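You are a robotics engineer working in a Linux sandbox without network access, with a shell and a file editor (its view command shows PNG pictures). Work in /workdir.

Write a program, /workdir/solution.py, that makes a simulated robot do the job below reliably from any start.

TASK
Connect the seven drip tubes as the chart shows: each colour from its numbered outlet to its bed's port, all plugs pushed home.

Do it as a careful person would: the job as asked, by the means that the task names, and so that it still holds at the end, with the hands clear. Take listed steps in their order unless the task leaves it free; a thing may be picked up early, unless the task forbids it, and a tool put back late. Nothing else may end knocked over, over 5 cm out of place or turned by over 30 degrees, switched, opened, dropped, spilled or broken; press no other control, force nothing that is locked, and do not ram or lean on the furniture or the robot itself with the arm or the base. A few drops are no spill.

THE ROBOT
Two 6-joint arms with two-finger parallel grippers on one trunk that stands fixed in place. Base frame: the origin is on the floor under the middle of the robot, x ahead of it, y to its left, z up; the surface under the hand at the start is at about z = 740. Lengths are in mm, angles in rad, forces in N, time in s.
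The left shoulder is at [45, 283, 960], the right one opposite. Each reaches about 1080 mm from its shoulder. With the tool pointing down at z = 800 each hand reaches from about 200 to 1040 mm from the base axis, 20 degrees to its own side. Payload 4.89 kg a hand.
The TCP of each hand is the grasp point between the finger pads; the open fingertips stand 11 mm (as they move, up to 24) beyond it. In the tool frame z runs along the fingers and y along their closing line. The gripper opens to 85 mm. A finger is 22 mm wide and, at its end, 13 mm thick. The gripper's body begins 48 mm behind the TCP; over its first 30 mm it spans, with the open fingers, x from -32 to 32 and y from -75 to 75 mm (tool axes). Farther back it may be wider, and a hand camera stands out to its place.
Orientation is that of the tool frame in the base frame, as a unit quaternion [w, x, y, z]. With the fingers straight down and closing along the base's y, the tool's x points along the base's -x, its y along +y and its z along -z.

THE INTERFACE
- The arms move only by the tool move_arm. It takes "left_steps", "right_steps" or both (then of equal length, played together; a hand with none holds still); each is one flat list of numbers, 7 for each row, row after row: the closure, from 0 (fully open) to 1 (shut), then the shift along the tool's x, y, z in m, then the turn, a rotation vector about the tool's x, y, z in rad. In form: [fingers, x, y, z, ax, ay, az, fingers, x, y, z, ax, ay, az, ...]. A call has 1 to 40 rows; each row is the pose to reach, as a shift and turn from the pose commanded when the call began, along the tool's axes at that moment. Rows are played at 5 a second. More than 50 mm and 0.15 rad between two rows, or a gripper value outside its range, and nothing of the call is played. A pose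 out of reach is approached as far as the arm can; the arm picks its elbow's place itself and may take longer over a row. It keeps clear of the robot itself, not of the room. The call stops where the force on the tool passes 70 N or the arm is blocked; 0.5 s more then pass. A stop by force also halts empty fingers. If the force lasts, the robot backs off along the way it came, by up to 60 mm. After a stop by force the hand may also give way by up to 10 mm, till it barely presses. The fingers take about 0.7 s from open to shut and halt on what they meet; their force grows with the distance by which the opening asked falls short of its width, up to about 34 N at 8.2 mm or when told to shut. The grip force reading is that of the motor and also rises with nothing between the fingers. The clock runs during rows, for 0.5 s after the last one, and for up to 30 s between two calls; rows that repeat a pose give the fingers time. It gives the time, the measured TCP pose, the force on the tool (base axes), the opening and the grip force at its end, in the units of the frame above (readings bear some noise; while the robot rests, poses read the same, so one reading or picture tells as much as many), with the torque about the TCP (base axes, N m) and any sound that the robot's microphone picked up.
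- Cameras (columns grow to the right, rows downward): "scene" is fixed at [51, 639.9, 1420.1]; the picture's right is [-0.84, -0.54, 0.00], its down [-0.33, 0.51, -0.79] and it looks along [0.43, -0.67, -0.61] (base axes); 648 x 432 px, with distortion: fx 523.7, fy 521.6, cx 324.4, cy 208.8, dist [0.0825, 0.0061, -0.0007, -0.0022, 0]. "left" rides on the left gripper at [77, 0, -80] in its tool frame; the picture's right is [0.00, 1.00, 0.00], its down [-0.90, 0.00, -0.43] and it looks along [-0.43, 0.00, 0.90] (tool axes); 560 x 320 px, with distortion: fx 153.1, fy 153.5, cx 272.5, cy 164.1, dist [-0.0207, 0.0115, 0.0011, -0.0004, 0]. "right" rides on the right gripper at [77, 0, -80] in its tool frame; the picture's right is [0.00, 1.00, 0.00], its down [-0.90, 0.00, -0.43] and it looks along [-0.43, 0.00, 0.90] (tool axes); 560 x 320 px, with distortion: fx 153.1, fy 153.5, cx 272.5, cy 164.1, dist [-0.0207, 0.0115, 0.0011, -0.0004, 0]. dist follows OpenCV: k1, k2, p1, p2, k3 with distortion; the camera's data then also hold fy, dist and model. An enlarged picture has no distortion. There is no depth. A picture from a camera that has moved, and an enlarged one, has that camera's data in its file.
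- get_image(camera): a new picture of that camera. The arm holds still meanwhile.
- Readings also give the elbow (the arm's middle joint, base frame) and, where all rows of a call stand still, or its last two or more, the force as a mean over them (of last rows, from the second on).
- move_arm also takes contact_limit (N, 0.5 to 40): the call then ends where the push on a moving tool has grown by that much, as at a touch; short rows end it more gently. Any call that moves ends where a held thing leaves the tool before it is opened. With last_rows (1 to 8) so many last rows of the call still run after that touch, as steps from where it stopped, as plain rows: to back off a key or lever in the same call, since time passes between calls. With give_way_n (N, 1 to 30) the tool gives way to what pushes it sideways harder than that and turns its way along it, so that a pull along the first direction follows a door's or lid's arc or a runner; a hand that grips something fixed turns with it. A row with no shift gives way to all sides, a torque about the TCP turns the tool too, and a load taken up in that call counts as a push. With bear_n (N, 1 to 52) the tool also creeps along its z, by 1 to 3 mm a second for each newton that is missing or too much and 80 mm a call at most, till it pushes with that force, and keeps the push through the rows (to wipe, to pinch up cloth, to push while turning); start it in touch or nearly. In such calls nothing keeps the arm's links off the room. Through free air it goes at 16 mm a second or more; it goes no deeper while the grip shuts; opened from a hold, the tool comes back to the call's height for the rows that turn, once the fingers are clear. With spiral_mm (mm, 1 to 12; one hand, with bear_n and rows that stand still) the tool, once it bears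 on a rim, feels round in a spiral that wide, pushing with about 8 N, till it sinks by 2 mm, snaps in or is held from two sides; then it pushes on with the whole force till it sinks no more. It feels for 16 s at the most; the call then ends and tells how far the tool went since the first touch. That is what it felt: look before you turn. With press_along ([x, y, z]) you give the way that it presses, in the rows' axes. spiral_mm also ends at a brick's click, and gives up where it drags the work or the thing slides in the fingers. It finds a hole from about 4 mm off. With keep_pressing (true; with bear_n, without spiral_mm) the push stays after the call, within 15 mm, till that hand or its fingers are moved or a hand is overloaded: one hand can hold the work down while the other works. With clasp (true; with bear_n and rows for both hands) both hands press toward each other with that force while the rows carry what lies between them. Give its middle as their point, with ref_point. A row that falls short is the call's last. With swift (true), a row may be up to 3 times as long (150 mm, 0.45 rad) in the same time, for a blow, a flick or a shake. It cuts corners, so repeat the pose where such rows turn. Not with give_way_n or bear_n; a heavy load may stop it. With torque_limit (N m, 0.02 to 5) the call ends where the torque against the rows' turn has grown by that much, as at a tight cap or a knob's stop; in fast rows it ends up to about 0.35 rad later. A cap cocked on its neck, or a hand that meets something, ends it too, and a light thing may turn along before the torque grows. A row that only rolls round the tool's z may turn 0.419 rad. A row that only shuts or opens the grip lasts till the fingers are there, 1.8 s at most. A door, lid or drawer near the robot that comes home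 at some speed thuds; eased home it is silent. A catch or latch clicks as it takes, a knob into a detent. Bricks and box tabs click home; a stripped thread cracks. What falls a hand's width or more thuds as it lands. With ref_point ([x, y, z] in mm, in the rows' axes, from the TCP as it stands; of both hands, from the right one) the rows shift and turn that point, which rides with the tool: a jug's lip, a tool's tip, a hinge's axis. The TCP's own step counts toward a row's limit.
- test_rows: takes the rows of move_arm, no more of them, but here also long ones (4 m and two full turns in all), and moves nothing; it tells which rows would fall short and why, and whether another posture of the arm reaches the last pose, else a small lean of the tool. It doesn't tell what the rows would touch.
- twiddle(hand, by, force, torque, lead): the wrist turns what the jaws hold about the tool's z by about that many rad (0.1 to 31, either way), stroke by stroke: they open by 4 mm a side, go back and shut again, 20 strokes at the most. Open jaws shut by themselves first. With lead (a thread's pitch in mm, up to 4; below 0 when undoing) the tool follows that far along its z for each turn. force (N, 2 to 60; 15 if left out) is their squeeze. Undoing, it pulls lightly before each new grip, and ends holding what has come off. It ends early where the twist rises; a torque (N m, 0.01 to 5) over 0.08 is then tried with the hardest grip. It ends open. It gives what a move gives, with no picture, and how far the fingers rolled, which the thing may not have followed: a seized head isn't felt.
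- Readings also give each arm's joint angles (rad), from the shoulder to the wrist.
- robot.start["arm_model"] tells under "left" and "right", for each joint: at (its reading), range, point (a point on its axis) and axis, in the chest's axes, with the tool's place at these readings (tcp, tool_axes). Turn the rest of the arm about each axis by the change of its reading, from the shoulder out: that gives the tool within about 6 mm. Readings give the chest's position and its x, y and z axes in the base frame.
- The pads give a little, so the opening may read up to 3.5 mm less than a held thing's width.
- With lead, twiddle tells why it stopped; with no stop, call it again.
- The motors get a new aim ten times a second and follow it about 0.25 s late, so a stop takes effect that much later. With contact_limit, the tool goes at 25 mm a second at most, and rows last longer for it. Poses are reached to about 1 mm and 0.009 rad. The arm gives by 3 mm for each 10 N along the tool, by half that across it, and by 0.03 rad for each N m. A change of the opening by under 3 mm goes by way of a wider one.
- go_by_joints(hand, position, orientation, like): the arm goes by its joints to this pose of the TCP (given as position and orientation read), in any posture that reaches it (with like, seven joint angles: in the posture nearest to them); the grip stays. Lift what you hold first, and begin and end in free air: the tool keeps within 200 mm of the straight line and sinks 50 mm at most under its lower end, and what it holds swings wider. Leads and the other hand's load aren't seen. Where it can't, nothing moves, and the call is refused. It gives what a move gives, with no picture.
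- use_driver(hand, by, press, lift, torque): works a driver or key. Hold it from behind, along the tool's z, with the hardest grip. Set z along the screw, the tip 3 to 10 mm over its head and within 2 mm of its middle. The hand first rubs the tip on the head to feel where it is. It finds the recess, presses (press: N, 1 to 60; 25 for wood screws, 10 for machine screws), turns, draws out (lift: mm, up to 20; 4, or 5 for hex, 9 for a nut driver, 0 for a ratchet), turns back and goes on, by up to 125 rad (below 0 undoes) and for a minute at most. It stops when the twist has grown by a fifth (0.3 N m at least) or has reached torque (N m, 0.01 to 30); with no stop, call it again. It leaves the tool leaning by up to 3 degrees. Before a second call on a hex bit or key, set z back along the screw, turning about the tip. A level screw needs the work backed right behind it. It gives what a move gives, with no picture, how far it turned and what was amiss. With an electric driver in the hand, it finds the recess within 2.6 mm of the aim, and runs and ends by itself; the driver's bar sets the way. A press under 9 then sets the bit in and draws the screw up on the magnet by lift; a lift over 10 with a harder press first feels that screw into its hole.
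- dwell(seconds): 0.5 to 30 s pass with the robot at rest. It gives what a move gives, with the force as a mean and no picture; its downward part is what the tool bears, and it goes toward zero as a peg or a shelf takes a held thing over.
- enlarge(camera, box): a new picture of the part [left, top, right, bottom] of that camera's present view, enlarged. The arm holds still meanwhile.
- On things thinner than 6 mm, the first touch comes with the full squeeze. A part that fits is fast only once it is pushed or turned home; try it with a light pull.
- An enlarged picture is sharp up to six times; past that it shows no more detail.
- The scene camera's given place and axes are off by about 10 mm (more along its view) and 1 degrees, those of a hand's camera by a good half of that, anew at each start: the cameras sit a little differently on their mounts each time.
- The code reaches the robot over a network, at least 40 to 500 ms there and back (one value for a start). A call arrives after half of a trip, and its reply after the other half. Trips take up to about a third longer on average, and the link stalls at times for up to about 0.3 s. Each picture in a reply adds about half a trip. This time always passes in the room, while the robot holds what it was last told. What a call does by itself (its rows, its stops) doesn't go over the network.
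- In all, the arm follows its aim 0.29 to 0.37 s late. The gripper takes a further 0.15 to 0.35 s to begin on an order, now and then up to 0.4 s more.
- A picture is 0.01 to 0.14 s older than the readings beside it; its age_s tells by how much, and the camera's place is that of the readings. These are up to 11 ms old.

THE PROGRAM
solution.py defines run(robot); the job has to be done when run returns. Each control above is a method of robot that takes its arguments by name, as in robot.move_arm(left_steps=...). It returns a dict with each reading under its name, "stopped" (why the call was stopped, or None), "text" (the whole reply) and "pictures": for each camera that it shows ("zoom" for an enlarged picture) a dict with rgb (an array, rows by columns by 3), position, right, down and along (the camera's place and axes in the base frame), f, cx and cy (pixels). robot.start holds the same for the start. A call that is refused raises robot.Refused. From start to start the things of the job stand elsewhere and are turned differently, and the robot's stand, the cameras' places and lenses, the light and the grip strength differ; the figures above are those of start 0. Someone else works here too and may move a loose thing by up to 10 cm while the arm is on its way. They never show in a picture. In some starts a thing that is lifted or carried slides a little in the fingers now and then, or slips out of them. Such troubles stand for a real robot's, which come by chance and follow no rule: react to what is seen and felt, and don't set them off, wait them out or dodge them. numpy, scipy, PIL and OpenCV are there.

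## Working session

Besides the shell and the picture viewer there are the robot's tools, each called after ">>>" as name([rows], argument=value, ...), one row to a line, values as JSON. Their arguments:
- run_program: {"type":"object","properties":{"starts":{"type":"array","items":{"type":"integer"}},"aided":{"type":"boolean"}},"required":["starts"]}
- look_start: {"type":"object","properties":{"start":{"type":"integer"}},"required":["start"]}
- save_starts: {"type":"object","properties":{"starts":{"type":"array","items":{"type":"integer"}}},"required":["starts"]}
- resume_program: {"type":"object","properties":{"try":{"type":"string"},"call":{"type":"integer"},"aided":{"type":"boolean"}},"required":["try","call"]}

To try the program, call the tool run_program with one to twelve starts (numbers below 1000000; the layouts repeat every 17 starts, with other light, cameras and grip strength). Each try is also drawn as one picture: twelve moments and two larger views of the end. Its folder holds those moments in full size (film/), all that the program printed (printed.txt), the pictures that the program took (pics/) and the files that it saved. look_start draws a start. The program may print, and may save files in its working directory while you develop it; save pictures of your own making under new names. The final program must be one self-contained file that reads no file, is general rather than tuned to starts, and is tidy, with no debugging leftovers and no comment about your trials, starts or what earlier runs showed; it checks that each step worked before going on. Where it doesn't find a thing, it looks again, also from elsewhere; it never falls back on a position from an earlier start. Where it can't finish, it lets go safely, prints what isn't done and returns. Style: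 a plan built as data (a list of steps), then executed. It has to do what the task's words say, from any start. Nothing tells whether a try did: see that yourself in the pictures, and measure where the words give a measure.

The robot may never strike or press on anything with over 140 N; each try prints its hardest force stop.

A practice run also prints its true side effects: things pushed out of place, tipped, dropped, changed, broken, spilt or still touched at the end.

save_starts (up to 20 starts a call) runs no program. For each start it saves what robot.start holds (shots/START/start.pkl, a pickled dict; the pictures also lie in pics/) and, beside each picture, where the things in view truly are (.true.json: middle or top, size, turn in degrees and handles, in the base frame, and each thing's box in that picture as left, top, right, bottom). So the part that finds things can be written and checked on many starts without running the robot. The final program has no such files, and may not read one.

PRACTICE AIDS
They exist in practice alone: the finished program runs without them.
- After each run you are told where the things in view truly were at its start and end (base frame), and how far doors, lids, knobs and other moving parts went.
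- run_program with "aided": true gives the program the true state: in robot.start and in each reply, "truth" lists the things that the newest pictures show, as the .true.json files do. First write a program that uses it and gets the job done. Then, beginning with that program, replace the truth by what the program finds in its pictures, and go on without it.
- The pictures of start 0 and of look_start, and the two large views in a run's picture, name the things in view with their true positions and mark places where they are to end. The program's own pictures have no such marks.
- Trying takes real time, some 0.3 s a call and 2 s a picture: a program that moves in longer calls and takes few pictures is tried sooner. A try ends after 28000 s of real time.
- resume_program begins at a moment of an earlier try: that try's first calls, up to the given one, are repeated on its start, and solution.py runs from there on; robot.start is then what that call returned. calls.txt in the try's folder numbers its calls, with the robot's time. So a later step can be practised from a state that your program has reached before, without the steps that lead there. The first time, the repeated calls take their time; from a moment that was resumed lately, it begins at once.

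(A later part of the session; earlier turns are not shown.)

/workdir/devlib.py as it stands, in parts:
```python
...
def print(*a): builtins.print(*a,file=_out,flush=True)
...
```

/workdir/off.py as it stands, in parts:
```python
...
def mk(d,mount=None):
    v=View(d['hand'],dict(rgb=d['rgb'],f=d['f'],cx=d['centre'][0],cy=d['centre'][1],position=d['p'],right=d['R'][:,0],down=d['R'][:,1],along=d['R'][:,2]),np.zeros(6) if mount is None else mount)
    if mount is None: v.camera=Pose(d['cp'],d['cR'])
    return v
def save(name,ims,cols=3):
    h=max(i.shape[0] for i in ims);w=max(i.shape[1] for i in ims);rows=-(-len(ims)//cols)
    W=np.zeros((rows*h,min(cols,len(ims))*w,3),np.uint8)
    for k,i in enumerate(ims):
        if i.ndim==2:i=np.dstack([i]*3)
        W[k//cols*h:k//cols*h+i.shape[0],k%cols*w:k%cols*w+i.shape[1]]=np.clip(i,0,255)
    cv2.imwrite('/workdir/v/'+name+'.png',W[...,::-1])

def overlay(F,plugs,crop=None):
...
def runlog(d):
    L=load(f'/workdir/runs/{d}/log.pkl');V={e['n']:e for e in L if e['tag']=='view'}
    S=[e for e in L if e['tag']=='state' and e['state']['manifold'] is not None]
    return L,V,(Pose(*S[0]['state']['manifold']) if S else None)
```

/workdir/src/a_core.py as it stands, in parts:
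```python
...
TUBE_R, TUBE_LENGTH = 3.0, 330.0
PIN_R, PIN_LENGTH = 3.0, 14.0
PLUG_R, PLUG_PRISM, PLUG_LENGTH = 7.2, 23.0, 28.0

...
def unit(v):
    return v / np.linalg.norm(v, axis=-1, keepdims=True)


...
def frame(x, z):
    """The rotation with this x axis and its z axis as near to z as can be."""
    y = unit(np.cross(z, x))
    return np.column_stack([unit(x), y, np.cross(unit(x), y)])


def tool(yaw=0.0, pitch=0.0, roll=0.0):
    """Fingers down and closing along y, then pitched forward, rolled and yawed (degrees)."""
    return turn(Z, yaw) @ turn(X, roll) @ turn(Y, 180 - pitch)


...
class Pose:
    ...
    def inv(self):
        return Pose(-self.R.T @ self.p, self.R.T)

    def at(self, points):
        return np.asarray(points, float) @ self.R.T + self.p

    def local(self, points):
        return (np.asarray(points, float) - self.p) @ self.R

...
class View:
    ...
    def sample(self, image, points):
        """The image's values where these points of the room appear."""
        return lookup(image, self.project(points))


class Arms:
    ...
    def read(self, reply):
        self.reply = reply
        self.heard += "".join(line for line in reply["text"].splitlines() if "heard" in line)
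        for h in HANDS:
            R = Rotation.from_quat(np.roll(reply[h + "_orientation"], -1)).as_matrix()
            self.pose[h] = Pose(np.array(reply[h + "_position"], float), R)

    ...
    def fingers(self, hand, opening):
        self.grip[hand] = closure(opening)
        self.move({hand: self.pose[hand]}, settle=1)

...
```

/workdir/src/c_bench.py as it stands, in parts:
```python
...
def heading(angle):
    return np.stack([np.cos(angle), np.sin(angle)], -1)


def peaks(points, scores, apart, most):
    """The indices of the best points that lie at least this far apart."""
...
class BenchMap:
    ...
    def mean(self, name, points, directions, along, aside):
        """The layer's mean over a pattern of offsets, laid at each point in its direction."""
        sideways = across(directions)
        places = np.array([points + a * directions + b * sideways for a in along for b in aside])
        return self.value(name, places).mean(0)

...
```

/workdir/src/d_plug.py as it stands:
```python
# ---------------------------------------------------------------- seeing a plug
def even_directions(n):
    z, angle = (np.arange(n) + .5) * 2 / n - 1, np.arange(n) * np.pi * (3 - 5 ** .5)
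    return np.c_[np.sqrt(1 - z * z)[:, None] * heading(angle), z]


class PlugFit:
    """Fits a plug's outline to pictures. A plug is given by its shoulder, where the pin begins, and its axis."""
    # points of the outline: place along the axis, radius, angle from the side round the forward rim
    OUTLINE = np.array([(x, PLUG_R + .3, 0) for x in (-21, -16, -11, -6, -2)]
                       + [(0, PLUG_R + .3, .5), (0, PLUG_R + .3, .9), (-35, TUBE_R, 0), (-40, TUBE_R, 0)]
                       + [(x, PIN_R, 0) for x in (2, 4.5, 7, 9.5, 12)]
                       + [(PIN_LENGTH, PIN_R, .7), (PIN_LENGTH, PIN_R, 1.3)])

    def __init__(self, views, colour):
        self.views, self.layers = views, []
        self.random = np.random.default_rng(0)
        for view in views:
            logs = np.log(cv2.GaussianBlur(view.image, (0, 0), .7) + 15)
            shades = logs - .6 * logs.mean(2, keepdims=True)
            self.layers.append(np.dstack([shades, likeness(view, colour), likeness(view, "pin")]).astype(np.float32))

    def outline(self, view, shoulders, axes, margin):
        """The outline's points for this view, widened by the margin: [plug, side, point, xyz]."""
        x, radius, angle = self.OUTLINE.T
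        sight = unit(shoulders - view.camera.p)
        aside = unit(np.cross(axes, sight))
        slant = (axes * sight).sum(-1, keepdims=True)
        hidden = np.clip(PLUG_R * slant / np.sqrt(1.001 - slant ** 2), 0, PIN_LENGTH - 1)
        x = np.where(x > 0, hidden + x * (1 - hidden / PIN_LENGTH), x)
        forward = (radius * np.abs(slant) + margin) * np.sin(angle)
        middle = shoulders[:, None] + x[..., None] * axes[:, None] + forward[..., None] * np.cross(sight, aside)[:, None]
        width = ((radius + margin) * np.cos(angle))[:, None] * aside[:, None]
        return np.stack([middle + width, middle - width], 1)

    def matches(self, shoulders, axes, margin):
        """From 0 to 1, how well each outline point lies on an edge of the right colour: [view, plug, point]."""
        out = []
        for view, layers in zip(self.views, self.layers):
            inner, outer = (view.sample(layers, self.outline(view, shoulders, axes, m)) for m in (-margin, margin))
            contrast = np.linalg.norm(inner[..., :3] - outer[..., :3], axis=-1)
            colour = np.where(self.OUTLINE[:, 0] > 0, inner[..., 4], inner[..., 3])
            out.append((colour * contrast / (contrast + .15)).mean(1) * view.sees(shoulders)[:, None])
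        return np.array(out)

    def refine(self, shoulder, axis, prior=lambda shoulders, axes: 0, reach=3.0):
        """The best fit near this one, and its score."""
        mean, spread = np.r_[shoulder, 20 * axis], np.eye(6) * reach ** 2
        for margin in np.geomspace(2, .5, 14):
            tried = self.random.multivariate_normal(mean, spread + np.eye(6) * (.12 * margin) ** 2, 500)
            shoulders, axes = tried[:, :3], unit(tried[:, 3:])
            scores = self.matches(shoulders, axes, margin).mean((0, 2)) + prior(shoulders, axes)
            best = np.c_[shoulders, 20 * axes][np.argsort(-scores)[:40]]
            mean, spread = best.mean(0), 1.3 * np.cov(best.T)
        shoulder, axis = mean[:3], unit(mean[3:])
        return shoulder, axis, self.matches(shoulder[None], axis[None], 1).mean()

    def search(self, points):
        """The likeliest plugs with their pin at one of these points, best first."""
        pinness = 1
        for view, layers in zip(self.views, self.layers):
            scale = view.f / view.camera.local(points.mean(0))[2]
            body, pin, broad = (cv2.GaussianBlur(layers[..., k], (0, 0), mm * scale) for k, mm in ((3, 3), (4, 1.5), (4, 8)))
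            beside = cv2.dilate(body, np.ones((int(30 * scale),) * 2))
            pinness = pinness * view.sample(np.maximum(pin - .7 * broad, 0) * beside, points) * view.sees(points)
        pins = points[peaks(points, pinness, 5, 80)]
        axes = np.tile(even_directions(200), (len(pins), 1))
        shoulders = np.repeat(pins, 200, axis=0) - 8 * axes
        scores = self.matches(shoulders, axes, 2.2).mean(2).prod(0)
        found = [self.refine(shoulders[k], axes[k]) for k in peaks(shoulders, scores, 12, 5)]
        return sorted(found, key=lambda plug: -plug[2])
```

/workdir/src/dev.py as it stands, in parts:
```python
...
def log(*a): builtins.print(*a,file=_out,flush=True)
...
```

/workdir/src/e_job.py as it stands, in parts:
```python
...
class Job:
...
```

```bash
cd /workdir && cat runs/018_start*/out.txt
```

```text
  #1 t=2.7 l [450.1 197.9 900.7] err [ 0.1 -2.1  0.7] 0.2 F [0.5, 0.2, 0.2] op 16.9  
[0. 0. 0.] 1 2 cam [ 0. -0. -0.] [ 0.  0. -0.] read [-0.6 -0.2  0. ]
[0. 0. 0.] 1 2 cam [ 0. -0. -0.] [ 0.  0. -0.] read [-0.6 -0.2 -0.1]
[1. 0. 0.] 1 2 cam [ 0.81  1.18 -0.87] [-0.   -0.02 -0.01] read [ 0.3  1.3 -1. ]
[1. 0. 0.] 1 2 cam [-0.19  1.18 -0.87] [-0.   -0.02 -0.01] read [-0.7  1.3 -1. ]
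[1. 0. 0.] 1 2 cam [-0.37  1.77 -1.14] [-0.01 -0.03 -0.01] read [-0.8  1.6 -1. ]
[0. 1. 0.] 1 2 cam [ 0.12  2.08 -1.06] [ 0.01 -0.02 -0.02] read [-0.4  2.2 -0.9]
[0. 1. 0.] 1 2 cam [ 0.11  1.08 -1.08] [ 0.01 -0.01 -0.02] read [-0.4  1.1 -0.9]
[ 0.  0. -1.] 1 2 cam [-0.59  1.85 -1.09] [ 0.   -0.01 -0.03] read [-1.1  1.7 -1.1]
[ 0.  0. -1.] 1 2 cam [-0.49  1.93 -0.89] [ 0.   -0.01 -0.04] read [-1.   2.  -1.1]
[ 0. -1.  0.] 1 2 cam [-0.99  1.45 -0.88] [-0.01 -0.01 -0.02] read [-1.3  1.5 -0.8]
[ 0. -1.  0.] 1 2 cam [-0.59  1.67 -0.88] [-0.01 -0.01 -0.01] read [-0.9  1.7 -1. ]
[5. 0. 0.] 5 2 cam [-0.69  2.14 -0.87] [-0.02 -0.02 -0.02] read [-1.6  1.9 -0.8]
[5. 0. 0.] 5 2 cam [-1.27  1.56 -0.84] [ 0.01 -0.03 -0.02] read [-1.6  1.7 -0.8]
[5. 0. 0.] 5 2 cam [-0.08  1.7  -0.86] [ 0.01 -0.02 -0.  ] read [-0.7  1.7 -1.1]
[-5.  0.  0.] 5 2 cam [-0.79  1.66 -1.08] [-0.01 -0.01 -0.02] read [-1.2  1.7 -1.1]
[-5.  0.  0.] 5 2 cam [-0.18  1.89 -0.36] [-0.   -0.02 -0.  ] read [-0.5  1.8 -0.3]
[-5.  0.  0.] 5 2 cam [-0.37  1.46 -1.04] [-0.01 -0.03 -0.02] read [-1.1  1.5 -1. ]
[20.  0.  0.] 3 2 cam [-0.79  1.37 -0.77] [-0.01 -0.02 -0.01] read [-1.4  1.7 -1. ]
[20.  0.  0.] 3 2 cam [-0.59  1.57 -0.97] [-0.   -0.02 -0.02] read [-1.1  1.8 -0.8]
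[-20.   0.   0.] 3 2 cam [ 0.01  1.85 -1.67] [-0.01 -0.02 -0.02] read [-0.5  1.7 -1.4]
[-20.   0.   0.] 3 2 cam [ 0.01  2.33 -1.59] [-0.   -0.01 -0.04] read [-0.3  2.3 -1.4]
[ 0.  0. 20.] 3 2 cam [-0.38  1.45 -1.96] [-0.01 -0.02 -0.02] read [-1.   1.6 -1.7]
[ 0.  0. 20.] 3 2 cam [ 0.42  1.76 -0.66] [-0.   -0.02 -0.02] read [-0.   2.  -0.9]
[  0.   0. -20.] 3 2 cam [-0.39  1.86 -0.89] [ 0.01 -0.01 -0.03] read [-0.8  2.1 -0.7]
[  0.   0. -20.] 3 2 cam [ 0.41  2.37 -0.48] [-0.02 -0.01 -0.01] read [-0.   2.3 -0.6]
[5. 0. 0.] 7 0 cam [-0.49  1.25 -0.58] [-0.01 -0.01 -0.02] read [-0.8  1.1 -0.4]
[5. 0. 0.] 7 0 cam [-0.29  1.08 -0.57] [-0.01 -0.02 -0.01] read [-0.5  1.2 -0.6]
[5. 0. 0.] 7 0 cam [-0.81  2.09 -1.22] [-0.    0.01 -0.01] read [-1.3  2.1 -1.2]
[0. 0. 0.] 1 2 cam [-0.8   2.08 -1.21] [ 0.    0.   -0.01] read [-1.3  2.1 -1.3]
  #1 t=2.4 l [450.9 202.5 900.6] err [0.9 2.5 0.6] 0.3 F [-0.2, -0.7, 0.9] op 17.3  
[0. 0. 0.] 1 2 cam [0.   0.01 0.1 ] [-0.  0.  0.] read [ 0.1 -0.4  0.2]
[0. 0. 0.] 1 2 cam [0.   0.01 0.1 ] [-0.  0.  0.] read [ 0.1 -0.4  0.2]
[1. 0. 0.] 1 2 cam [ 0.3  -0.88 -0.6 ] [0.   0.   0.01] read [ 0.2 -1.  -0.9]
[1. 0. 0.] 1 2 cam [-0.7  -0.88 -0.6 ] [0.   0.   0.01] read [-0.8 -0.9 -0.8]
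[1. 0. 0.] 1 2 cam [-0.8  -1.88 -0.79] [ 0.01 -0.01  0.01] read [-0.7 -2.1 -0.8]
[0. 1. 0.] 1 2 cam [-0.8  -2.89 -0.79] [ 0.01 -0.01  0.  ] read [-0.7 -3.  -0.8]
[0. 1. 0.] 1 2 cam [-0.9  -2.77 -0.79] [-0.   -0.    0.02] read [-0.8 -3.2 -0.6]
[ 0.  0. -1.] 1 2 cam [-1.2  -2.99 -0.99] [-0.   -0.01  0.01] read [-1.1 -3.1 -0.7]
[ 0.  0. -1.] 1 2 cam [-0.8  -2.99 -0.91] [ 0.02  0.   -0.  ] read [-0.8 -3.1 -0.8]
[ 0. -1.  0.] 1 2 cam [-0.81 -3.01 -0.82] [-0.02  0.01  0.01] read [-0.9 -3.1 -0.8]
[ 0. -1.  0.] 1 2 cam [-0.79 -2.9  -0.69] [ 0.01 -0.01 -0.  ] read [-0.7 -3.2 -0.8]
[5. 0. 0.] 5 2 cam [-0.49 -3.43 -0.19] [-0.01 -0.01 -0.01] read [-0.5 -3.7 -0.2]
[5. 0. 0.] 5 2 cam [-0.3 -3.  -0.4] [-0.01  0.    0.01] read [-0.4 -3.  -0.4]
[5. 0. 0.] 5 2 cam [-0.1  -2.28 -0.41] [-0.    0.    0.01] read [ 0.  -2.7 -0.2]
[-5.  0.  0.] 5 2 cam [-0.7  -2.93 -0.41] [0.01 0.   0.04] read [-1.  -3.4 -0.5]
[-5.  0.  0.] 5 2 cam [-1.19 -2.52 -0.48] [-0.02 -0.01 -0.  ] read [-1.1 -2.8 -0.3]
[-5.  0.  0.] 5 2 cam [-1.3  -3.2  -0.31] [-0.01  0.    0.  ] read [-1.3 -3.3 -0.4]
[20.  0.  0.] 3 2 cam [-0.9  -2.97 -0.8 ] [-0.01  0.    0.02] read [-1.1 -3.2 -0.3]
[20.  0.  0.] 3 2 cam [-0.7  -1.99 -0.6 ] [-0.01  0.    0.01] read [-0.8 -2.5 -0.5]
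[-20.   0.   0.] 3 2 cam [-0.9  -1.98 -0.51] [-0.02  0.    0.02] read [-1.  -2.3 -0.6]
[-20.   0.   0.] 3 2 cam [-0.71 -2.69 -0.82] [-0.01  0.01  0.01] read [-0.5 -3.  -0.8]
[ 0.  0. 20.] 3 2 cam [-1.48 -2.6  -0.86] [-0.02 -0.02  0.  ] read [-1.4 -3.  -0.7]
[ 0.  0. 20.] 3 2 cam [-1.71 -2.8  -0.61] [ 0.    0.01 -0.  ] read [-1.7 -3.  -0.5]
[  0.   0. -20.] 3 2 cam [-1.4  -2.66 -0.8 ] [0.01 0.   0.02] read [-1.3 -3.1 -0.7]
[  0.   0. -20.] 3 2 cam [-1.11 -1.98 -1.33] [-0.    0.02  0.01] read [-1.4 -2.4 -1.4]
[5. 0. 0.] 7 0 cam [-0.91 -2.57 -0.21] [-0.01  0.01  0.02] read [-1.  -3.  -0.5]
[5. 0. 0.] 7 0 cam [-1.01 -2.18 -1.11] [-0.01  0.01  0.01] read [-1.1 -2.4 -1.4]
[5. 0. 0.] 7 0 cam [-1.   -2.57 -0.21] [-0.01  0.    0.02] read [-0.9 -2.9 -0.2]
[0. 0. 0.] 1 2 cam [-1.1  -2.58 -0.2 ] [-0.01  0.    0.01] read [-1.  -2.9 -0.1]
```

```bash
cd /workdir && for s in 0 1 4; do grep -B2 -A1 -h "snap" runs/017_start$s/out.txt | grep -v "^--" | cut -c1-125 | sed 's/ t=[0-9.]*//'; done; cat runs/017_start4/calls.txt | tail -n 3 | cut -c1-300
```

```text
  view 31 l err [ 0.93 -1.99 -0.12] [ 0.23 -0.05  0.13]
  #71 l [-35.6 269.1  14.2] err [-2.8  0.8  0.1] 0.3 F [-6.3, -2.2, 4.0] op 14.2  
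  #72 l [-23.7 268.5  15.1] err [-2.9  0.3  1. ] 0.3 F [-14.6, -0.7, 5.5] op 14.2  heard: snap
  #73 l [-23.7 268.5  15.1] err [0. 0. 0.] 0.2 F [-1.3, 0.5, -0.2] op 24.4  
  view 35 r err [ 0.53 -0.42 -0.08] [0.2  0.11 0.18]
  #82 r [-35.8 116.3  22.4] err [-2.4  1.4  1.8] 0.4 F [-3.5, -1.9, 0.2] op 14.1  
  #83 r [-23.8 115.8  22. ] err [-2.4  0.9  1.4] 0.3 F [-8.9, 0.3, 4.7] op 14.1  heard: snap
  #84 r [-23.7 115.9  22. ] err [0.1 0.1 0. ] 0.0 F [0.2, 0.3, -0.1] op 24.3  
  view 48 l err [-1.02  0.42  0.97] [-0.07 -0.11  0.29]
  #129 l [-35.9 228.9  17.8] err [-1.  -0.2  1. ] 0.3 F [-3.3, -2.2, 1.6] op 14.6  
  #130 l [-25.2 229.3  17.7] err [-2.3  0.3  0.9] 0.3 F [-10.2, -1.2, 4.9] op 14.6  heard: snap
  #131 l [-25.2 229.3  17.7] err [0. 0. 0.] 0.2 F [-0.2, 0.0, 0.3] op 24.5  
  view 52 r err [-0.02 -0.61  0.18] [-0.24 -0.3  -0.01]
  #140 r [-34.3  37.2  13.4] err [-0.5  0.4  1.5] 0.1 F [-1.8, -0.7, 1.8] op 14.4  
  #141 r [-24.1  37.1  13.5] err [-2.3  0.4  1.6] 0.3 F [-10.3, -1.2, 5.0] op 14.4  heard: snap
  #142 r [-24.1  37.2  13.6] err [0.  0.1 0.1] 0.0 F [0.0, 0.4, 0.8] op 24.1  
  view 31 l err [ 0.1  -0.09 -1.23] [-0.22  0.07 -0.09]
  #71 l [-34.9 267.4  16.1] err [-0.6 -0.8  1. ] 0.6 F [-2.7, 1.9, 1.2] op 15.2  
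  #72 l [-25.4 267.7  15.6] err [-3.1 -0.5  0.5] 0.3 F [-11.1, -0.4, 3.4] op 15.2  heard: snap
  #73 l [-25.2 267.7  15.5] err [ 0.2  0.  -0.1] 0.3 F [0.7, -0.2, -0.1] op 24.7  
  view 35 r err [-0.19 -1.44 -0.78] [-0.15  0.11  0.07]
  #82 r [-35.3 116.4  15.3] err [-1.3 -0.1  0.6] 0.7 F [-2.9, -3.4, -1.8] op 14.8  
  #83 r [-24.8 116.4  14.7] err [-2.8 -0.1  0. ] 0.3 F [-9.6, -4.8, 0.6] op 14.8  heard: snap
  #84 r [-24.8 116.4  14.7] err [0. 0. 0.] 0.0 F [0.1, 0.1, 1.1] op 24.4  
  view 48 r err [-0.04 -0.07 -0.25] [ 0.11 -0.02  0.19]
  #129 r [ -36.2 -187.8   12.4] err [-3.5  0.3  0.9] 0.3 F [-6.2, -1.0, 3.3] op 15.7  
  #130 r [ -23.3 -188.2   13.4] err [-2.6 -0.1  1.9] 0.4 F [-18.7, -1.1, 6.0] op 15.7  heard: snap
  #131 r [ -23.4 -188.2   13.3] err [-0.1  0.  -0.1] 0.3 F [0.5, 0.2, -0.1] op 24.2  
  view 52 l err [-0.62 -0.38 -0.22] [-0.05 -0.17  0.46]
  #140 l [-38.9 -37.   14.4] err [-0.7 -0.4  0.4] 0.7 F [-1.7, 1.8, 0.0] op 14.2  
  #141 l [-28.7 -36.8  14.1] err [-2.5 -0.2  0.1] 0.6 F [-9.3, 3.1, 0.0] op 14.2  heard: snap
  #142 l [-28.7 -36.7  14.1] err [0.  0.1 0. ] 0.1 F [0.1, 0.2, 0.2] op 24.4  
  view 31 l err [-0.41 -0.75 -0.59] [-0.09 -0.04  0.13]
  #71 l [-36.3 188.5  15. ] err [-0.8 -0.1  0.2] 0.4 F [-2.3, -1.9, 1.8] op 14.6  
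  #72 l [-26.6 188.4  15.2] err [-3.1 -0.2  0.4] 0.3 F [-10.0, -1.3, 3.6] op 14.6  heard: snap
  #73 l [-26.6 188.4  15.2] err [0. 0. 0.] 0.1 F [-0.6, -0.3, -0.6] op 24.3  
  view 35 r err [1.11 0.12 0.12] [-0.04  0.31 -0.03]
  #82 r [-36.5  -4.3  17.9] err [-2.7 -0.4  1.6] 0.2 F [-3.0, -1.6, 1.0] op 14.7  
  #83 r [-24.6  -4.5  17.9] err [-2.8 -0.6  1.6] 0.3 F [-12.2, -4.6, 6.3] op 14.3  heard: snap
  #84 r [-24.5  -4.5  18. ] err [0.1 0.  0.1] 0.2 F [0.0, -0.2, 0.1] op 24.3  
127 250.5 s move_arm
128 250.7 s enlarge
129 253.7 s move_arm
```

View /workdir/runs/017_start0/film.png

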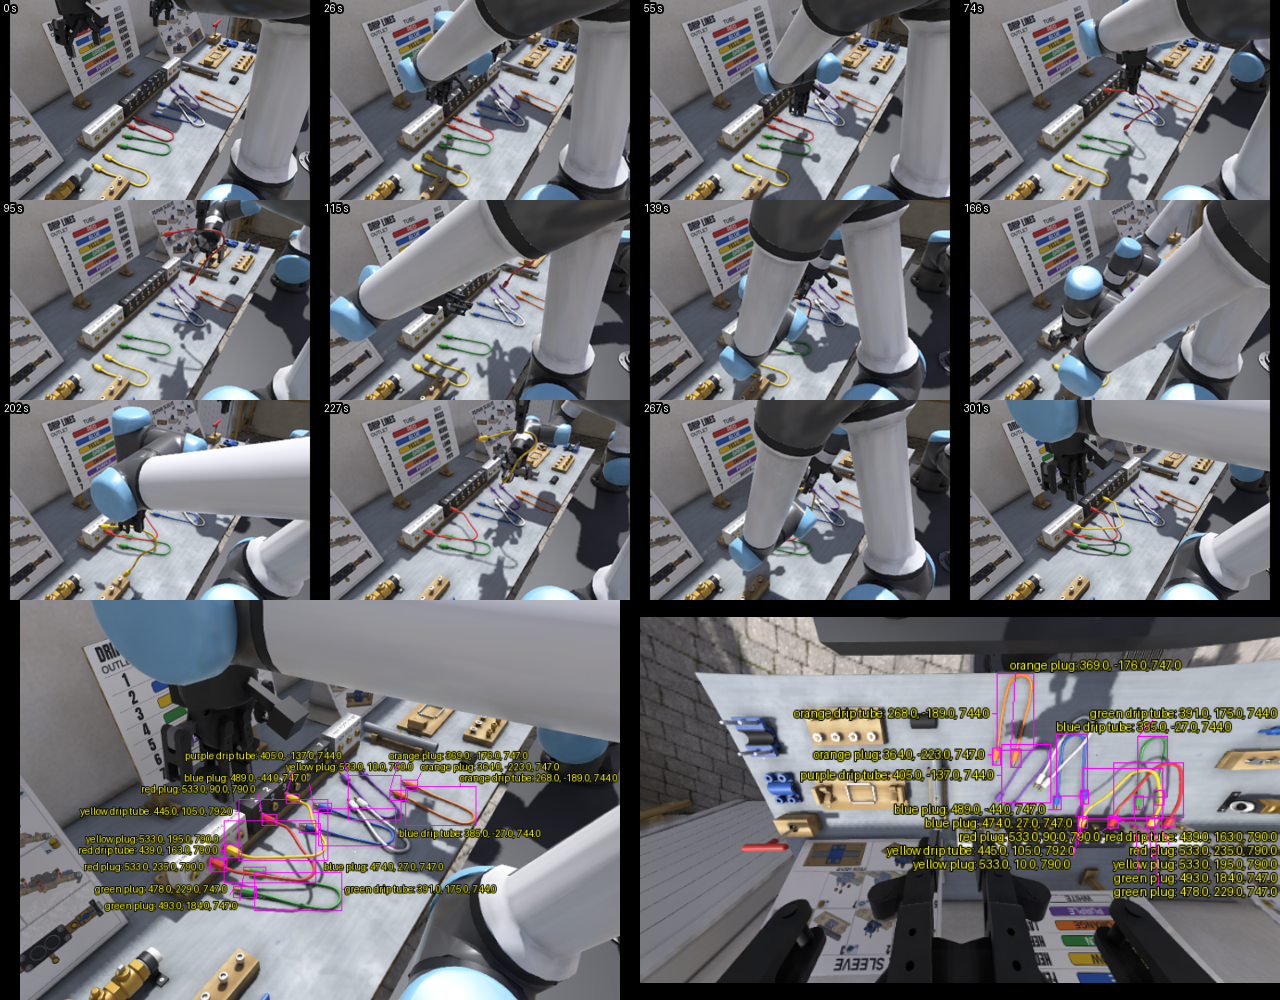

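```bash
cd /workdir && cat > t11.py <<'E'
from off import *
def rect(v,P,k=9):
    d=P.R[:,0];w=unit(P.p-v.camera.p);n=unit(np.cross(d,w));n=n*np.sign(n[2])
    x,z=np.meshgrid(np.arange(-14,18,1/k),np.arange(11,-11,-1/k));G=P.p+x[...,None]*d+z[...,None]*n
    im=np.ascontiguousarray(v.sample(v.rgb,G))
    for (a,b,r) in((0,14,3),(-14,0,7.5)):
        for s in(-1,1):
            for xx in np.arange(a,b+.1,1.):im[int(round((11-s*r)*k)),min(int(round((xx+14)*k)),im.shape[1]-1)]=(0,255,255)
    for zz in np.arange(-3,3.1,1):im[int(round((11-zz)*k)),28*k]=(0,255,255)
    return im
if __name__=='__main__':
  ims=[]
  for d in sys.argv[1:]:
    L,V,m=runlog(d)
    for e in L:
        if e['tag']=='inhand':
            vs=[mk(V[n]['v']) for n in e['views']];P=vs[1].tool@Pose(e['p'],e['R']);ims.append(cv2.resize(rect(vs[0],P),None,fx=1.5,fy=1.5,interpolation=cv2.INTER_NEAREST))
  save('b',ims,4)
E
python t11.py 017_start0 017_start1 017_start4; grep -h -A0 "" runs/017_start0/out.txt | head -0
```

```text
(no output)
```

View /workdir/v/b.png

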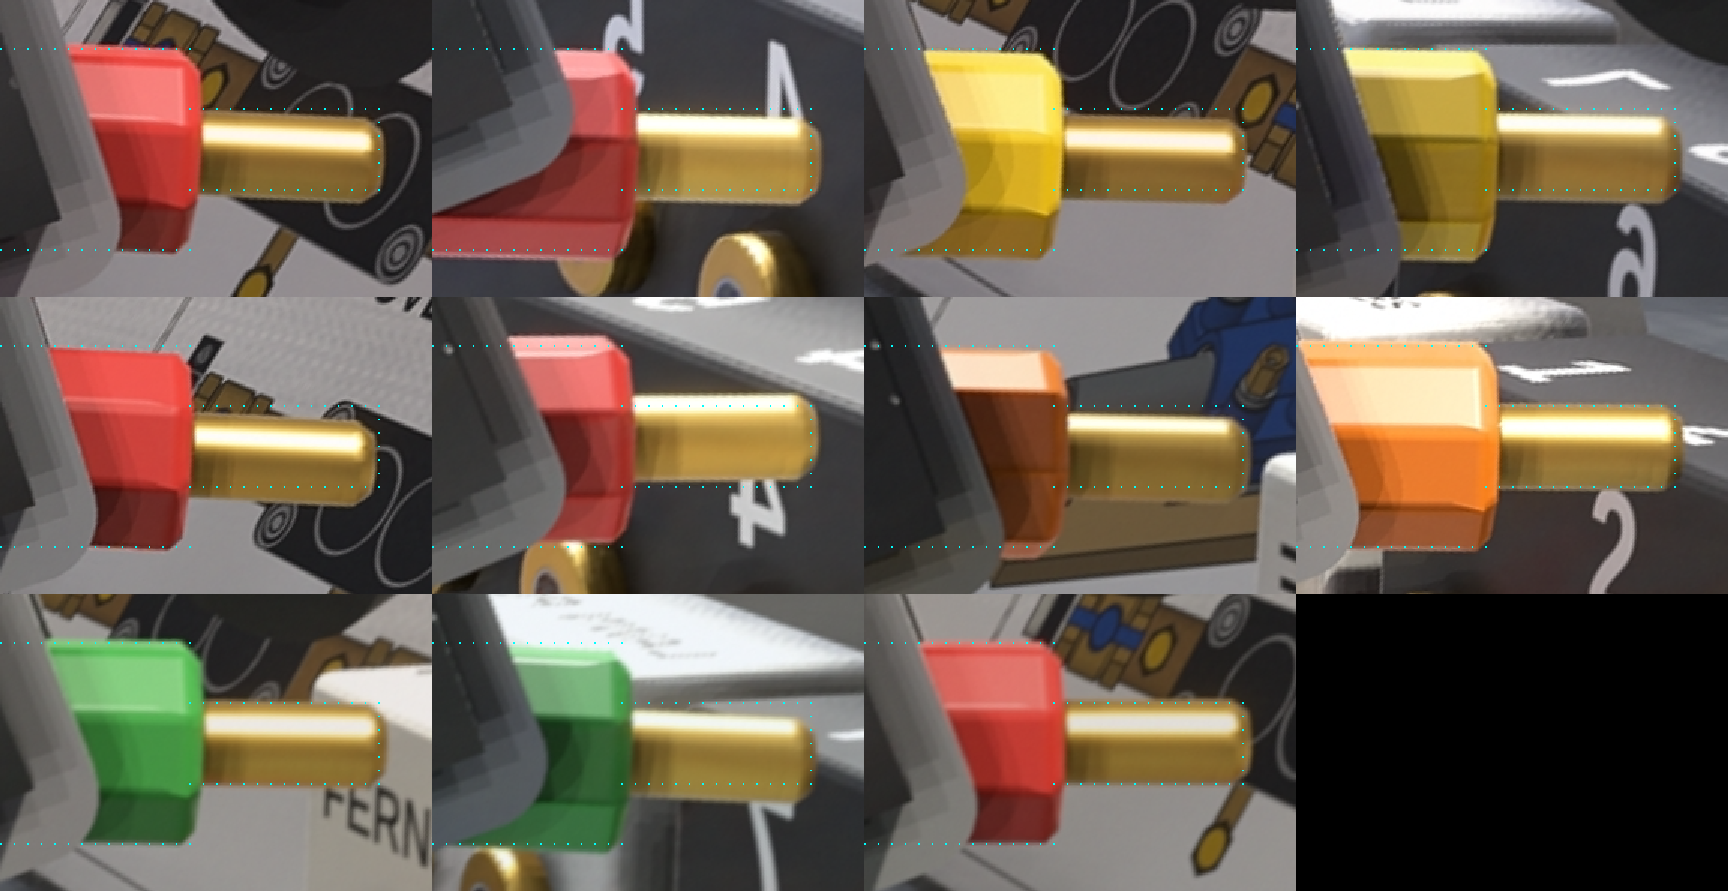

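```bash
cd /workdir && python - <<'E'
s=open('src/d_plug.py').read()
s=s.replace('''def even_directions(n):
    z, angle = (np.arange(n) + .5) * 2 / n - 1, np.arange(n) * np.pi * (3 - 5 ** .5)
''','''def downward_directions(n):
    """Evenly spread directions within 60 degrees of straight down."""
    z, angle = (np.arange(n) + .5) / 2 / n - 1, np.arange(n) * np.pi * (3 - 5 ** .5)
''')
s=s.replace('''    OUTLINE = np.array([(x, PLUG_R + .3, 0) for x in (-21, -16, -11, -6, -2)]
                       + [(0, PLUG_R + .3, .5), (0, PLUG_R + .3, .9), (-35, TUBE_R, 0), (-40, TUBE_R, 0)]
                       + [(x, PIN_R, 0) for x in (2, 4.5, 7, 9.5, 12)]
                       + [(PIN_LENGTH, PIN_R, .7), (PIN_LENGTH, PIN_R, 1.3)])
''','''    OUTLINE = np.array([(x, PLUG_R, 0) for x in (-21, -16, -12, -8, -5, -2)]
                       + [(-.3, PLUG_R - .5, .6), (-.3, PLUG_R - .5, .95), (-34, TUBE_R, 0), (-39, TUBE_R, 0)]
                       + [(x, PIN_R, 0) for x in (2, 4.5, 7, 9.5, 12)]
                       + [(PIN_LENGTH - .2, PIN_R - .4, angle) for angle in (.8, 1.3)])
    ON_PIN = OUTLINE[:, 0] > 0
''')
s=s.replace('x = np.where(x > 0, hidden','x = np.where(self.ON_PIN, hidden')
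s=s.replace('''            colour = np.where(self.OUTLINE[:, 0] > 0, inner[..., 4], inner[..., 3])
            out.append((colour * contrast / (contrast + .15))''','''            brass = inner[..., 4].max(1, keepdims=True)         # one side of the pin may bear a highlight
            colour = np.where(self.ON_PIN, brass, inner[..., 3])
            out.append((colour * contrast / (contrast + .2))''')
s=s.replace('''        for margin in np.geomspace(2, .5, 14):''','''        pixel = max(view.camera.local(shoulder)[2] / view.f for view in self.views)
        for margin in np.geomspace(2, 1.3 * pixel, 16):''')
s=s.replace('''        axes = np.tile(even_directions(200), (len(pins), 1))
        shoulders = np.repeat(pins, 200, axis=0) - 8 * axes
        scores = self.matches(shoulders, axes, 2.2).mean(2).prod(0)
        found = [self.refine(shoulders[k], axes[k]) for k in peaks(shoulders, scores, 12, 5)]
''','''        axes = np.tile(downward_directions(100), (len(pins), 1))
        shoulders = np.repeat(pins, 100, axis=0) - 8 * axes
        scores = self.matches(shoulders, axes, 2.2).mean(2).prod(0)
        found = [self.refine(shoulders[k], axes[k]) for k in peaks(shoulders - 20 * axes, scores, 8, 8)]
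''')
s=s.replace("pins = points[peaks(points, pinness, 5, 80)]","pins = points[peaks(points, pinness, 3.5, 200)]")
s+='''
    def held(self, fingers, expected):
        """The pose of the plug that lies between these fingers about as expected, and how well its pin fits."""
        def between_pads(shoulders, axes):
            return -.1 * (fingers.local(shoulders)[:, 1] ** 2 + (20 * axes @ fingers.R[:, 1]) ** 2)

        x, z, pitch = np.mgrid[-12:12.1:1.5, -12:12.1:1.5, -30:31:6].reshape(3, -1)
        shoulders = expected.at(np.c_[x, 0 * x, z])
        axes = np.insert(heading(np.radians(pitch)), 1, 0, axis=1) @ expected.R.T
        scores = self.matches(shoulders, axes, 1.2).mean((0, 2))
        fits = [self.refine(shoulders[k], axes[k], between_pads, 1.0) for k in peaks(shoulders, scores, 2, 3)]
        shoulder, axis, _ = max(fits, key=lambda fit: fit[2])
        axis = unit(axis - (axis @ fingers.R[:, 1]) * fingers.R[:, 1])
        pin = self.matches(shoulder[None], axis[None], .6)[..., self.ON_PIN].mean()
        return Pose(fingers.at(fingers.local(shoulder) * [1, 0, 1]), frame(axis, -fingers.R[:, 2])), pin
'''
open('src/d_plug.py','w').write(s)
s=open('src/a_core.py').read()
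s=s.replace('''PIN_R, PIN_LENGTH = 3.0, 14.0
PLUG_R, PLUG_PRISM, PLUG_LENGTH = 7.2, 23.0, 28.0''','''PLUG_R, PIN_R, PIN_LENGTH = 7.5, 3.15, 14.0''')
open('src/a_core.py','w').write(s)
E
cat > t12.py <<'E'
from t11 import *
ims=[]
for d in sys.argv[1:]:
    L,V,m=runlog(d)
    for e in L:
        if e['tag']=='inhand':
            vs=[mk(V[n]['v']) for n in e['views']];T=vs[1].tool;t=time.time();P,sc=PlugFit(vs[:1],e['colour']).held(T,T@Job.HOLD.inv());H=P.inv()@T
            print(d,e['colour'],e['hand'],H.p-Job.HOLD.p,round(np.degrees(np.arcsin(H.R[0,2])),1),round(sc,2),round(time.time()-t,1))
            ims.append(cv2.resize(rect(vs[0],P),None,fx=1.5,fy=1.5,interpolation=cv2.INTER_NEAREST))
save('b',ims,4)
E
cat > t13.py <<'E'
from off import *
ims=[]
for d in sys.argv[1:]:
    L,V,m=runlog(d)
    for e in L:
        if e['tag']=='search':
            F=PlugFit([mk(V[n]['v']) for n in e['views']],e['colour']);t=time.time();R=F.search((e['lo']+e['hi'])/2+np.mgrid[-90:91:3,-75:76:3,-95:96:3].reshape(3,-1).T)
            o=[r for r in R if np.linalg.norm(r[0]-20*r[1]-R[0][0]+20*R[0][1])>5]
            print(d,e['colour'],m.local(R[0][0]),R[0][1],round(R[0][2],2),'n',len(R)-len(o),'next',round(o[0][2],2) if o else None,round(time.time()-t,1));ims+=overlay(F,R[:1],240)
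save('a',ims,8)
E
python t12.py 017_start0 017_start1 017_start4; python t13.py 017_start0 017_start1 017_start2 017_start4
```

```text
017_start0 red left [ 0.  -0.  -0.2] 20.5 0.78 0.7
017_start0 red right [-0.84  0.    7.43] 23.6 0.76 0.6
017_start0 yellow left [-1.7   0.    3.41] 21.4 0.75 0.7
017_start0 yellow right [-0.56  0.   -1.46] 18.9 0.73 0.8
017_start1 red left [-0.91 -0.    1.36] 20.0 0.77 0.8
017_start1 red right [-0.22 -0.    1.32] 22.2 0.77 0.8
017_start1 orange right [ 0.57 -0.   -1.75] 21.6 0.71 0.9
017_start1 orange left [-5.   -0.    0.52] 21.4 0.74 0.9
017_start4 green left [-2.38 -0.    1.17] 21.5 0.75 0.8
017_start4 green right [-1.04  0.    2.63] 23.3 0.72 0.8
017_start4 red left [-1.38 -0.    0.74] 21.4 0.76 0.9
017_start0 red [-201.57   30.53  154.55] [ 0.36  0.11 -0.93] 0.77 n 8 next None 5.4
017_start0 red [-182.04   40.55  134.18] [ 0.44 -0.17 -0.88] 0.77 n 7 next 0.42 5.6
017_start0 yellow [-180.04   44.68  149.33] [ 0.45  0.25 -0.86] 0.66 n 7 next 0.55 5.7
017_start0 yellow [-169.95   38.25  138.76] [ 0.43 -0.11 -0.9 ] 0.71 n 7 next 0.41 5.6
017_start1 red [-200.23   37.32  143.83] [ 0.31  0.11 -0.94] 0.78 n 8 next None 5.5
017_start1 red [-184.64   44.67  128.38] [ 0.45 -0.11 -0.89] 0.78 n 8 next None 5.4
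017_start1 orange [-254.23   42.98  177.01] [ 0.05 -0.09 -0.99] 0.66 n 6 next 0.57 5.5
017_start1 orange [-185.21   28.02  134.38] [ 0.4   0.01 -0.92] 0.79 n 6 next 0.52 5.5
017_start2 white [-197.99   70.71  168.27] [ 0.45 -0.22 -0.87] 0.67 n 5 next 0.53 4.3
017_start2 white [-172.54   66.46  131.06] [ 0.41  0.12 -0.9 ] 0.67 n 2 next 0.53 5.2
017_start4 green [-197.06   86.98  154.06] [ 0.36  0.16 -0.92] 0.58 n 6 next 0.48 5.2
017_start4 green [-178.88   90.16  133.65] [ 0.43 -0.17 -0.89] 0.71 n 6 next 0.43 5.3
017_start4 red [-195.69   95.47  151.02] [ 0.37  0.12 -0.92] 0.65 n 6 next 0.51 5.6
017_start4 red [-181.95   89.28  143.15] [ 0.44 -0.14 -0.88] 0.77 n 5 next 0.52 4.0
```

View /workdir/v/b.png

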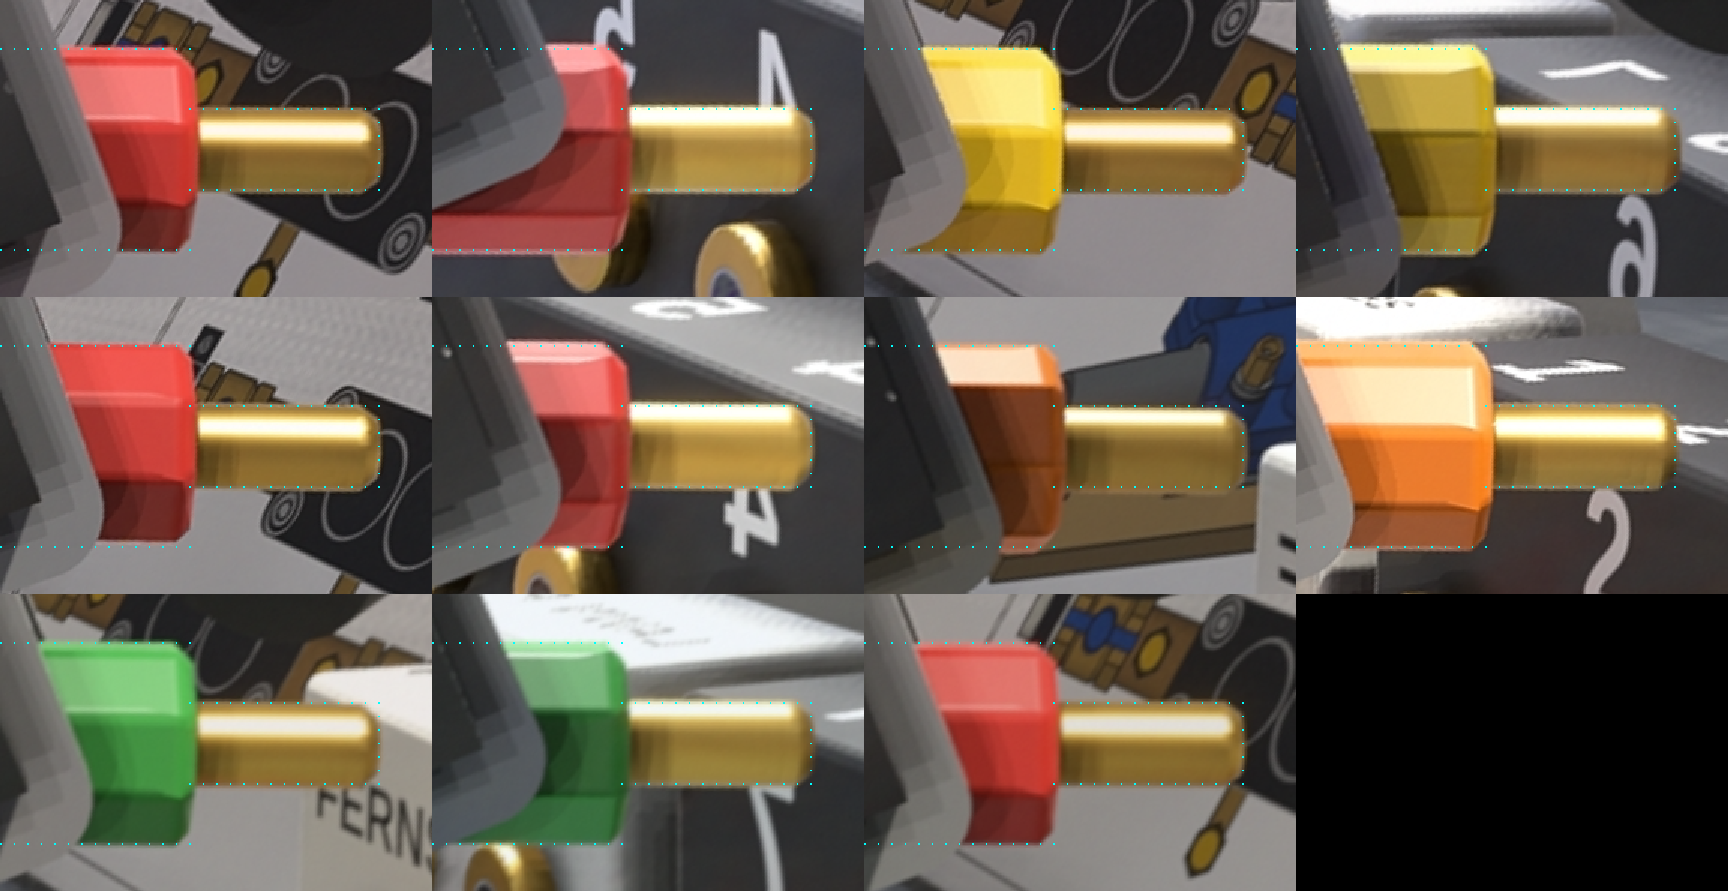

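View /workdir/v/a.png

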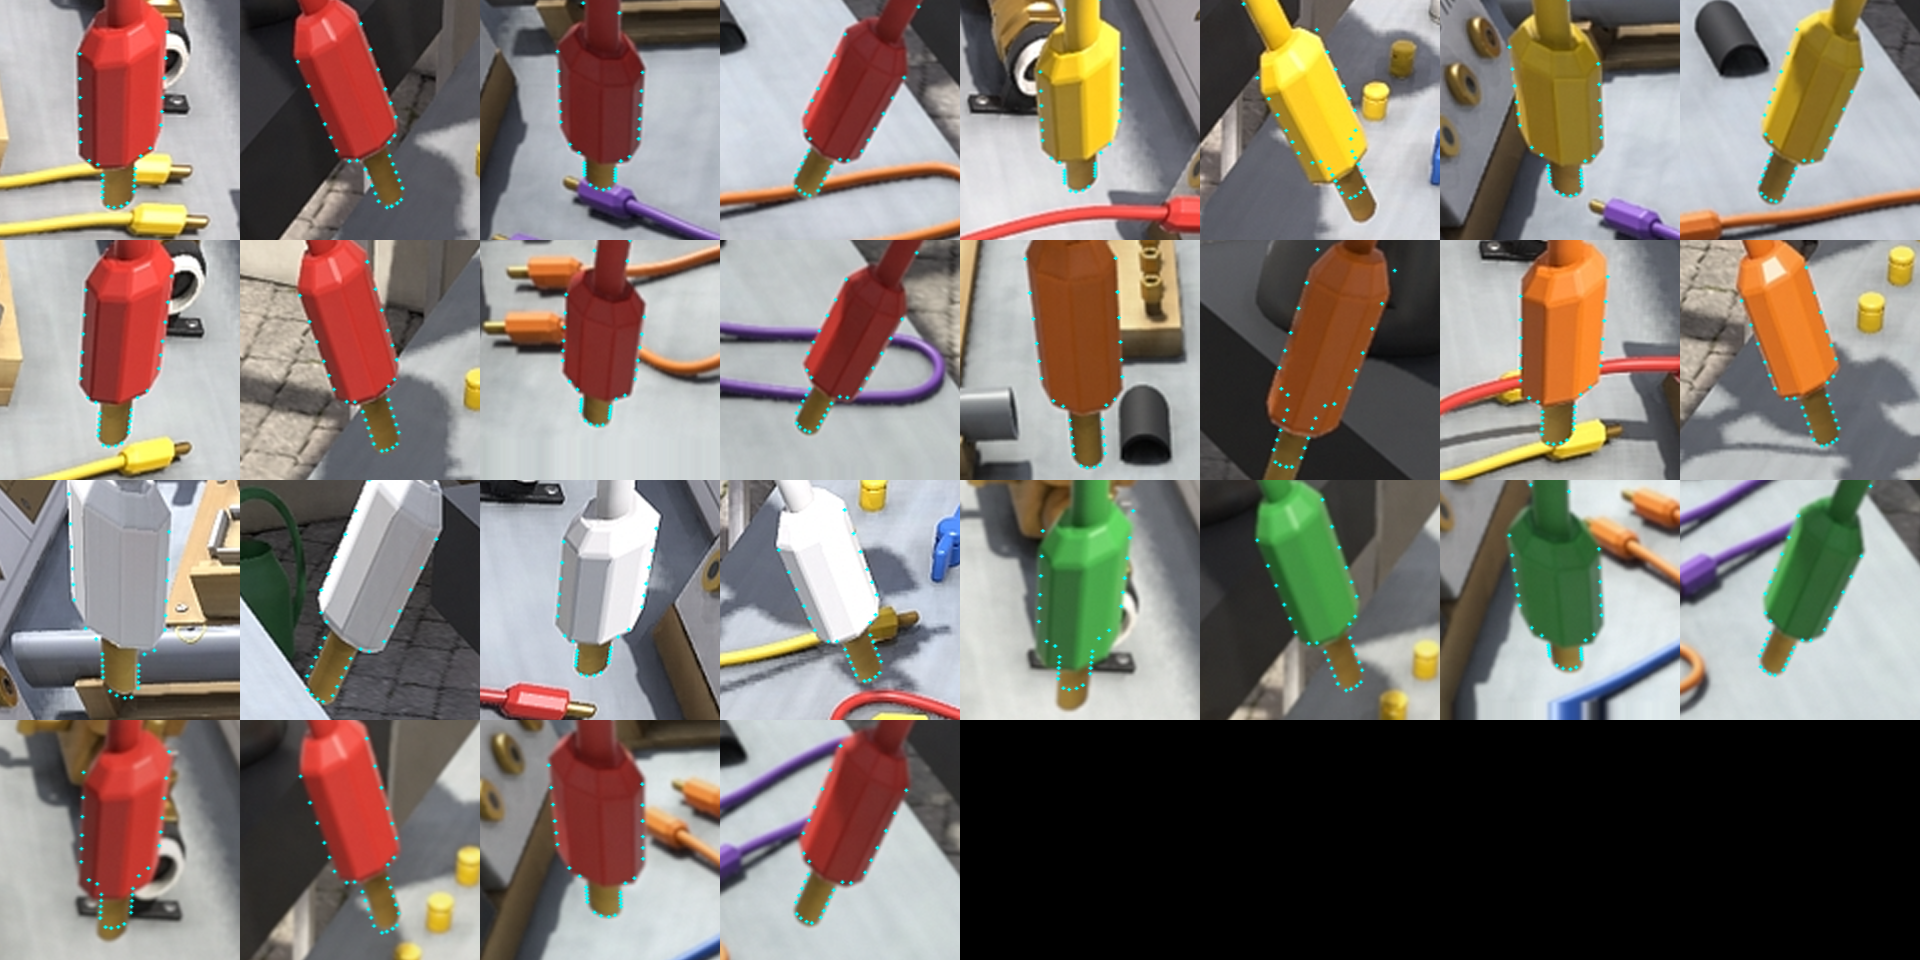

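```bash
cd /workdir && grep -n -E "^==|#4[0-9] " runs/017_start4/out.txt | head -16 | cut -c1-120; cat > e5.py <<'E'
def run(robot):
    for i in range(40):
        r=robot.enlarge(camera='right',box=[190,0,370,110]) if 0 else robot.get_image(camera='left' if robot.start['left_opening']>20 else 'right')
        log(r['clock'],[t['centre'] for t in r['truth'] if t['name']=='green plug'])
        if i%10==9: robot.dwell(seconds=2)
E
cat src/[a-e]_*.py src/dev.py e5.py > solution.py; sed -n 40,50p runs/017_start4/calls.txt
```

```text
1:== locate_manifold () None call 0 cpu 1
20:== pick_up_tube () None call 27 cpu 11
31:  #40 t=71.7 l [-191.1  181.1  199.1] err [-1.1  1.6 -0.9] 0.6 F [0.0, 0.0, 0.5] op 5.1  
32:== take_plug () green call 40 cpu 18
33:  #41 t=73.3 r [-170.2 -251.   309.5] err [-0.2 -0.4 -0.5] 0.3 F [-0.3, 0.3, -0.3] op 39.8  
34:  #42 t=76.8 l [-213.4   78.2  360.2] err [ 1.6 -1.1  0.2] 0.4 F [0.2, 1.0, 0.2] op 5.1  
35:  #42 t=76.8 r [-276.6  -97.2  149.3] err [ 0.3  0.5 -0.6] 0.3 F [-0.1, 0.7, 0.4] op 39.8  
36:  #44 t=81.0 r [-277.1  -96.8  150. ] err [-0.2  0.9  0.1] 0.3 F [0.6, -0.1, -0.3] op 39.8  
37:  #46 t=83.5 r [-121.5  -98.1  152.3] err [1.4 1.  2.4] 0.3 F [-0.6, 0.0, -0.4] op 39.8  
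39:  #48 t=88.0 r [-192.1   12.4  198. ] err [-2.  -2.3  1.8] 0.2 F [0.2, -0.2, 0.3] op 39.8  
40:  #49 t=90.3 r [-201.3   69.6  174.3] err [-0.3 -0.5 -1.8] 0.2 F [0.4, -0.1, 0.2] op 39.8  
44:== take_plug () green call 52 cpu 21
56:== plug_in ('bed',) green call 63 cpu 24
70:== plug_in ('outlet',) green call 74 cpu 24
84:== pick_up_tube () green call 85 cpu 25
96:== take_plug () red call 98 cpu 31
40 71.7 s move_arm
41 73.3 s move_arm
42 76.8 s move_arm
43 79.6 s dwell
44 81.0 s move_arm
45 81.3 s enlarge
46 83.5 s move_arm
47 83.7 s enlarge
48 88.0 s move_arm
49 90.3 s move_arm
50 92.0 s move_arm
```

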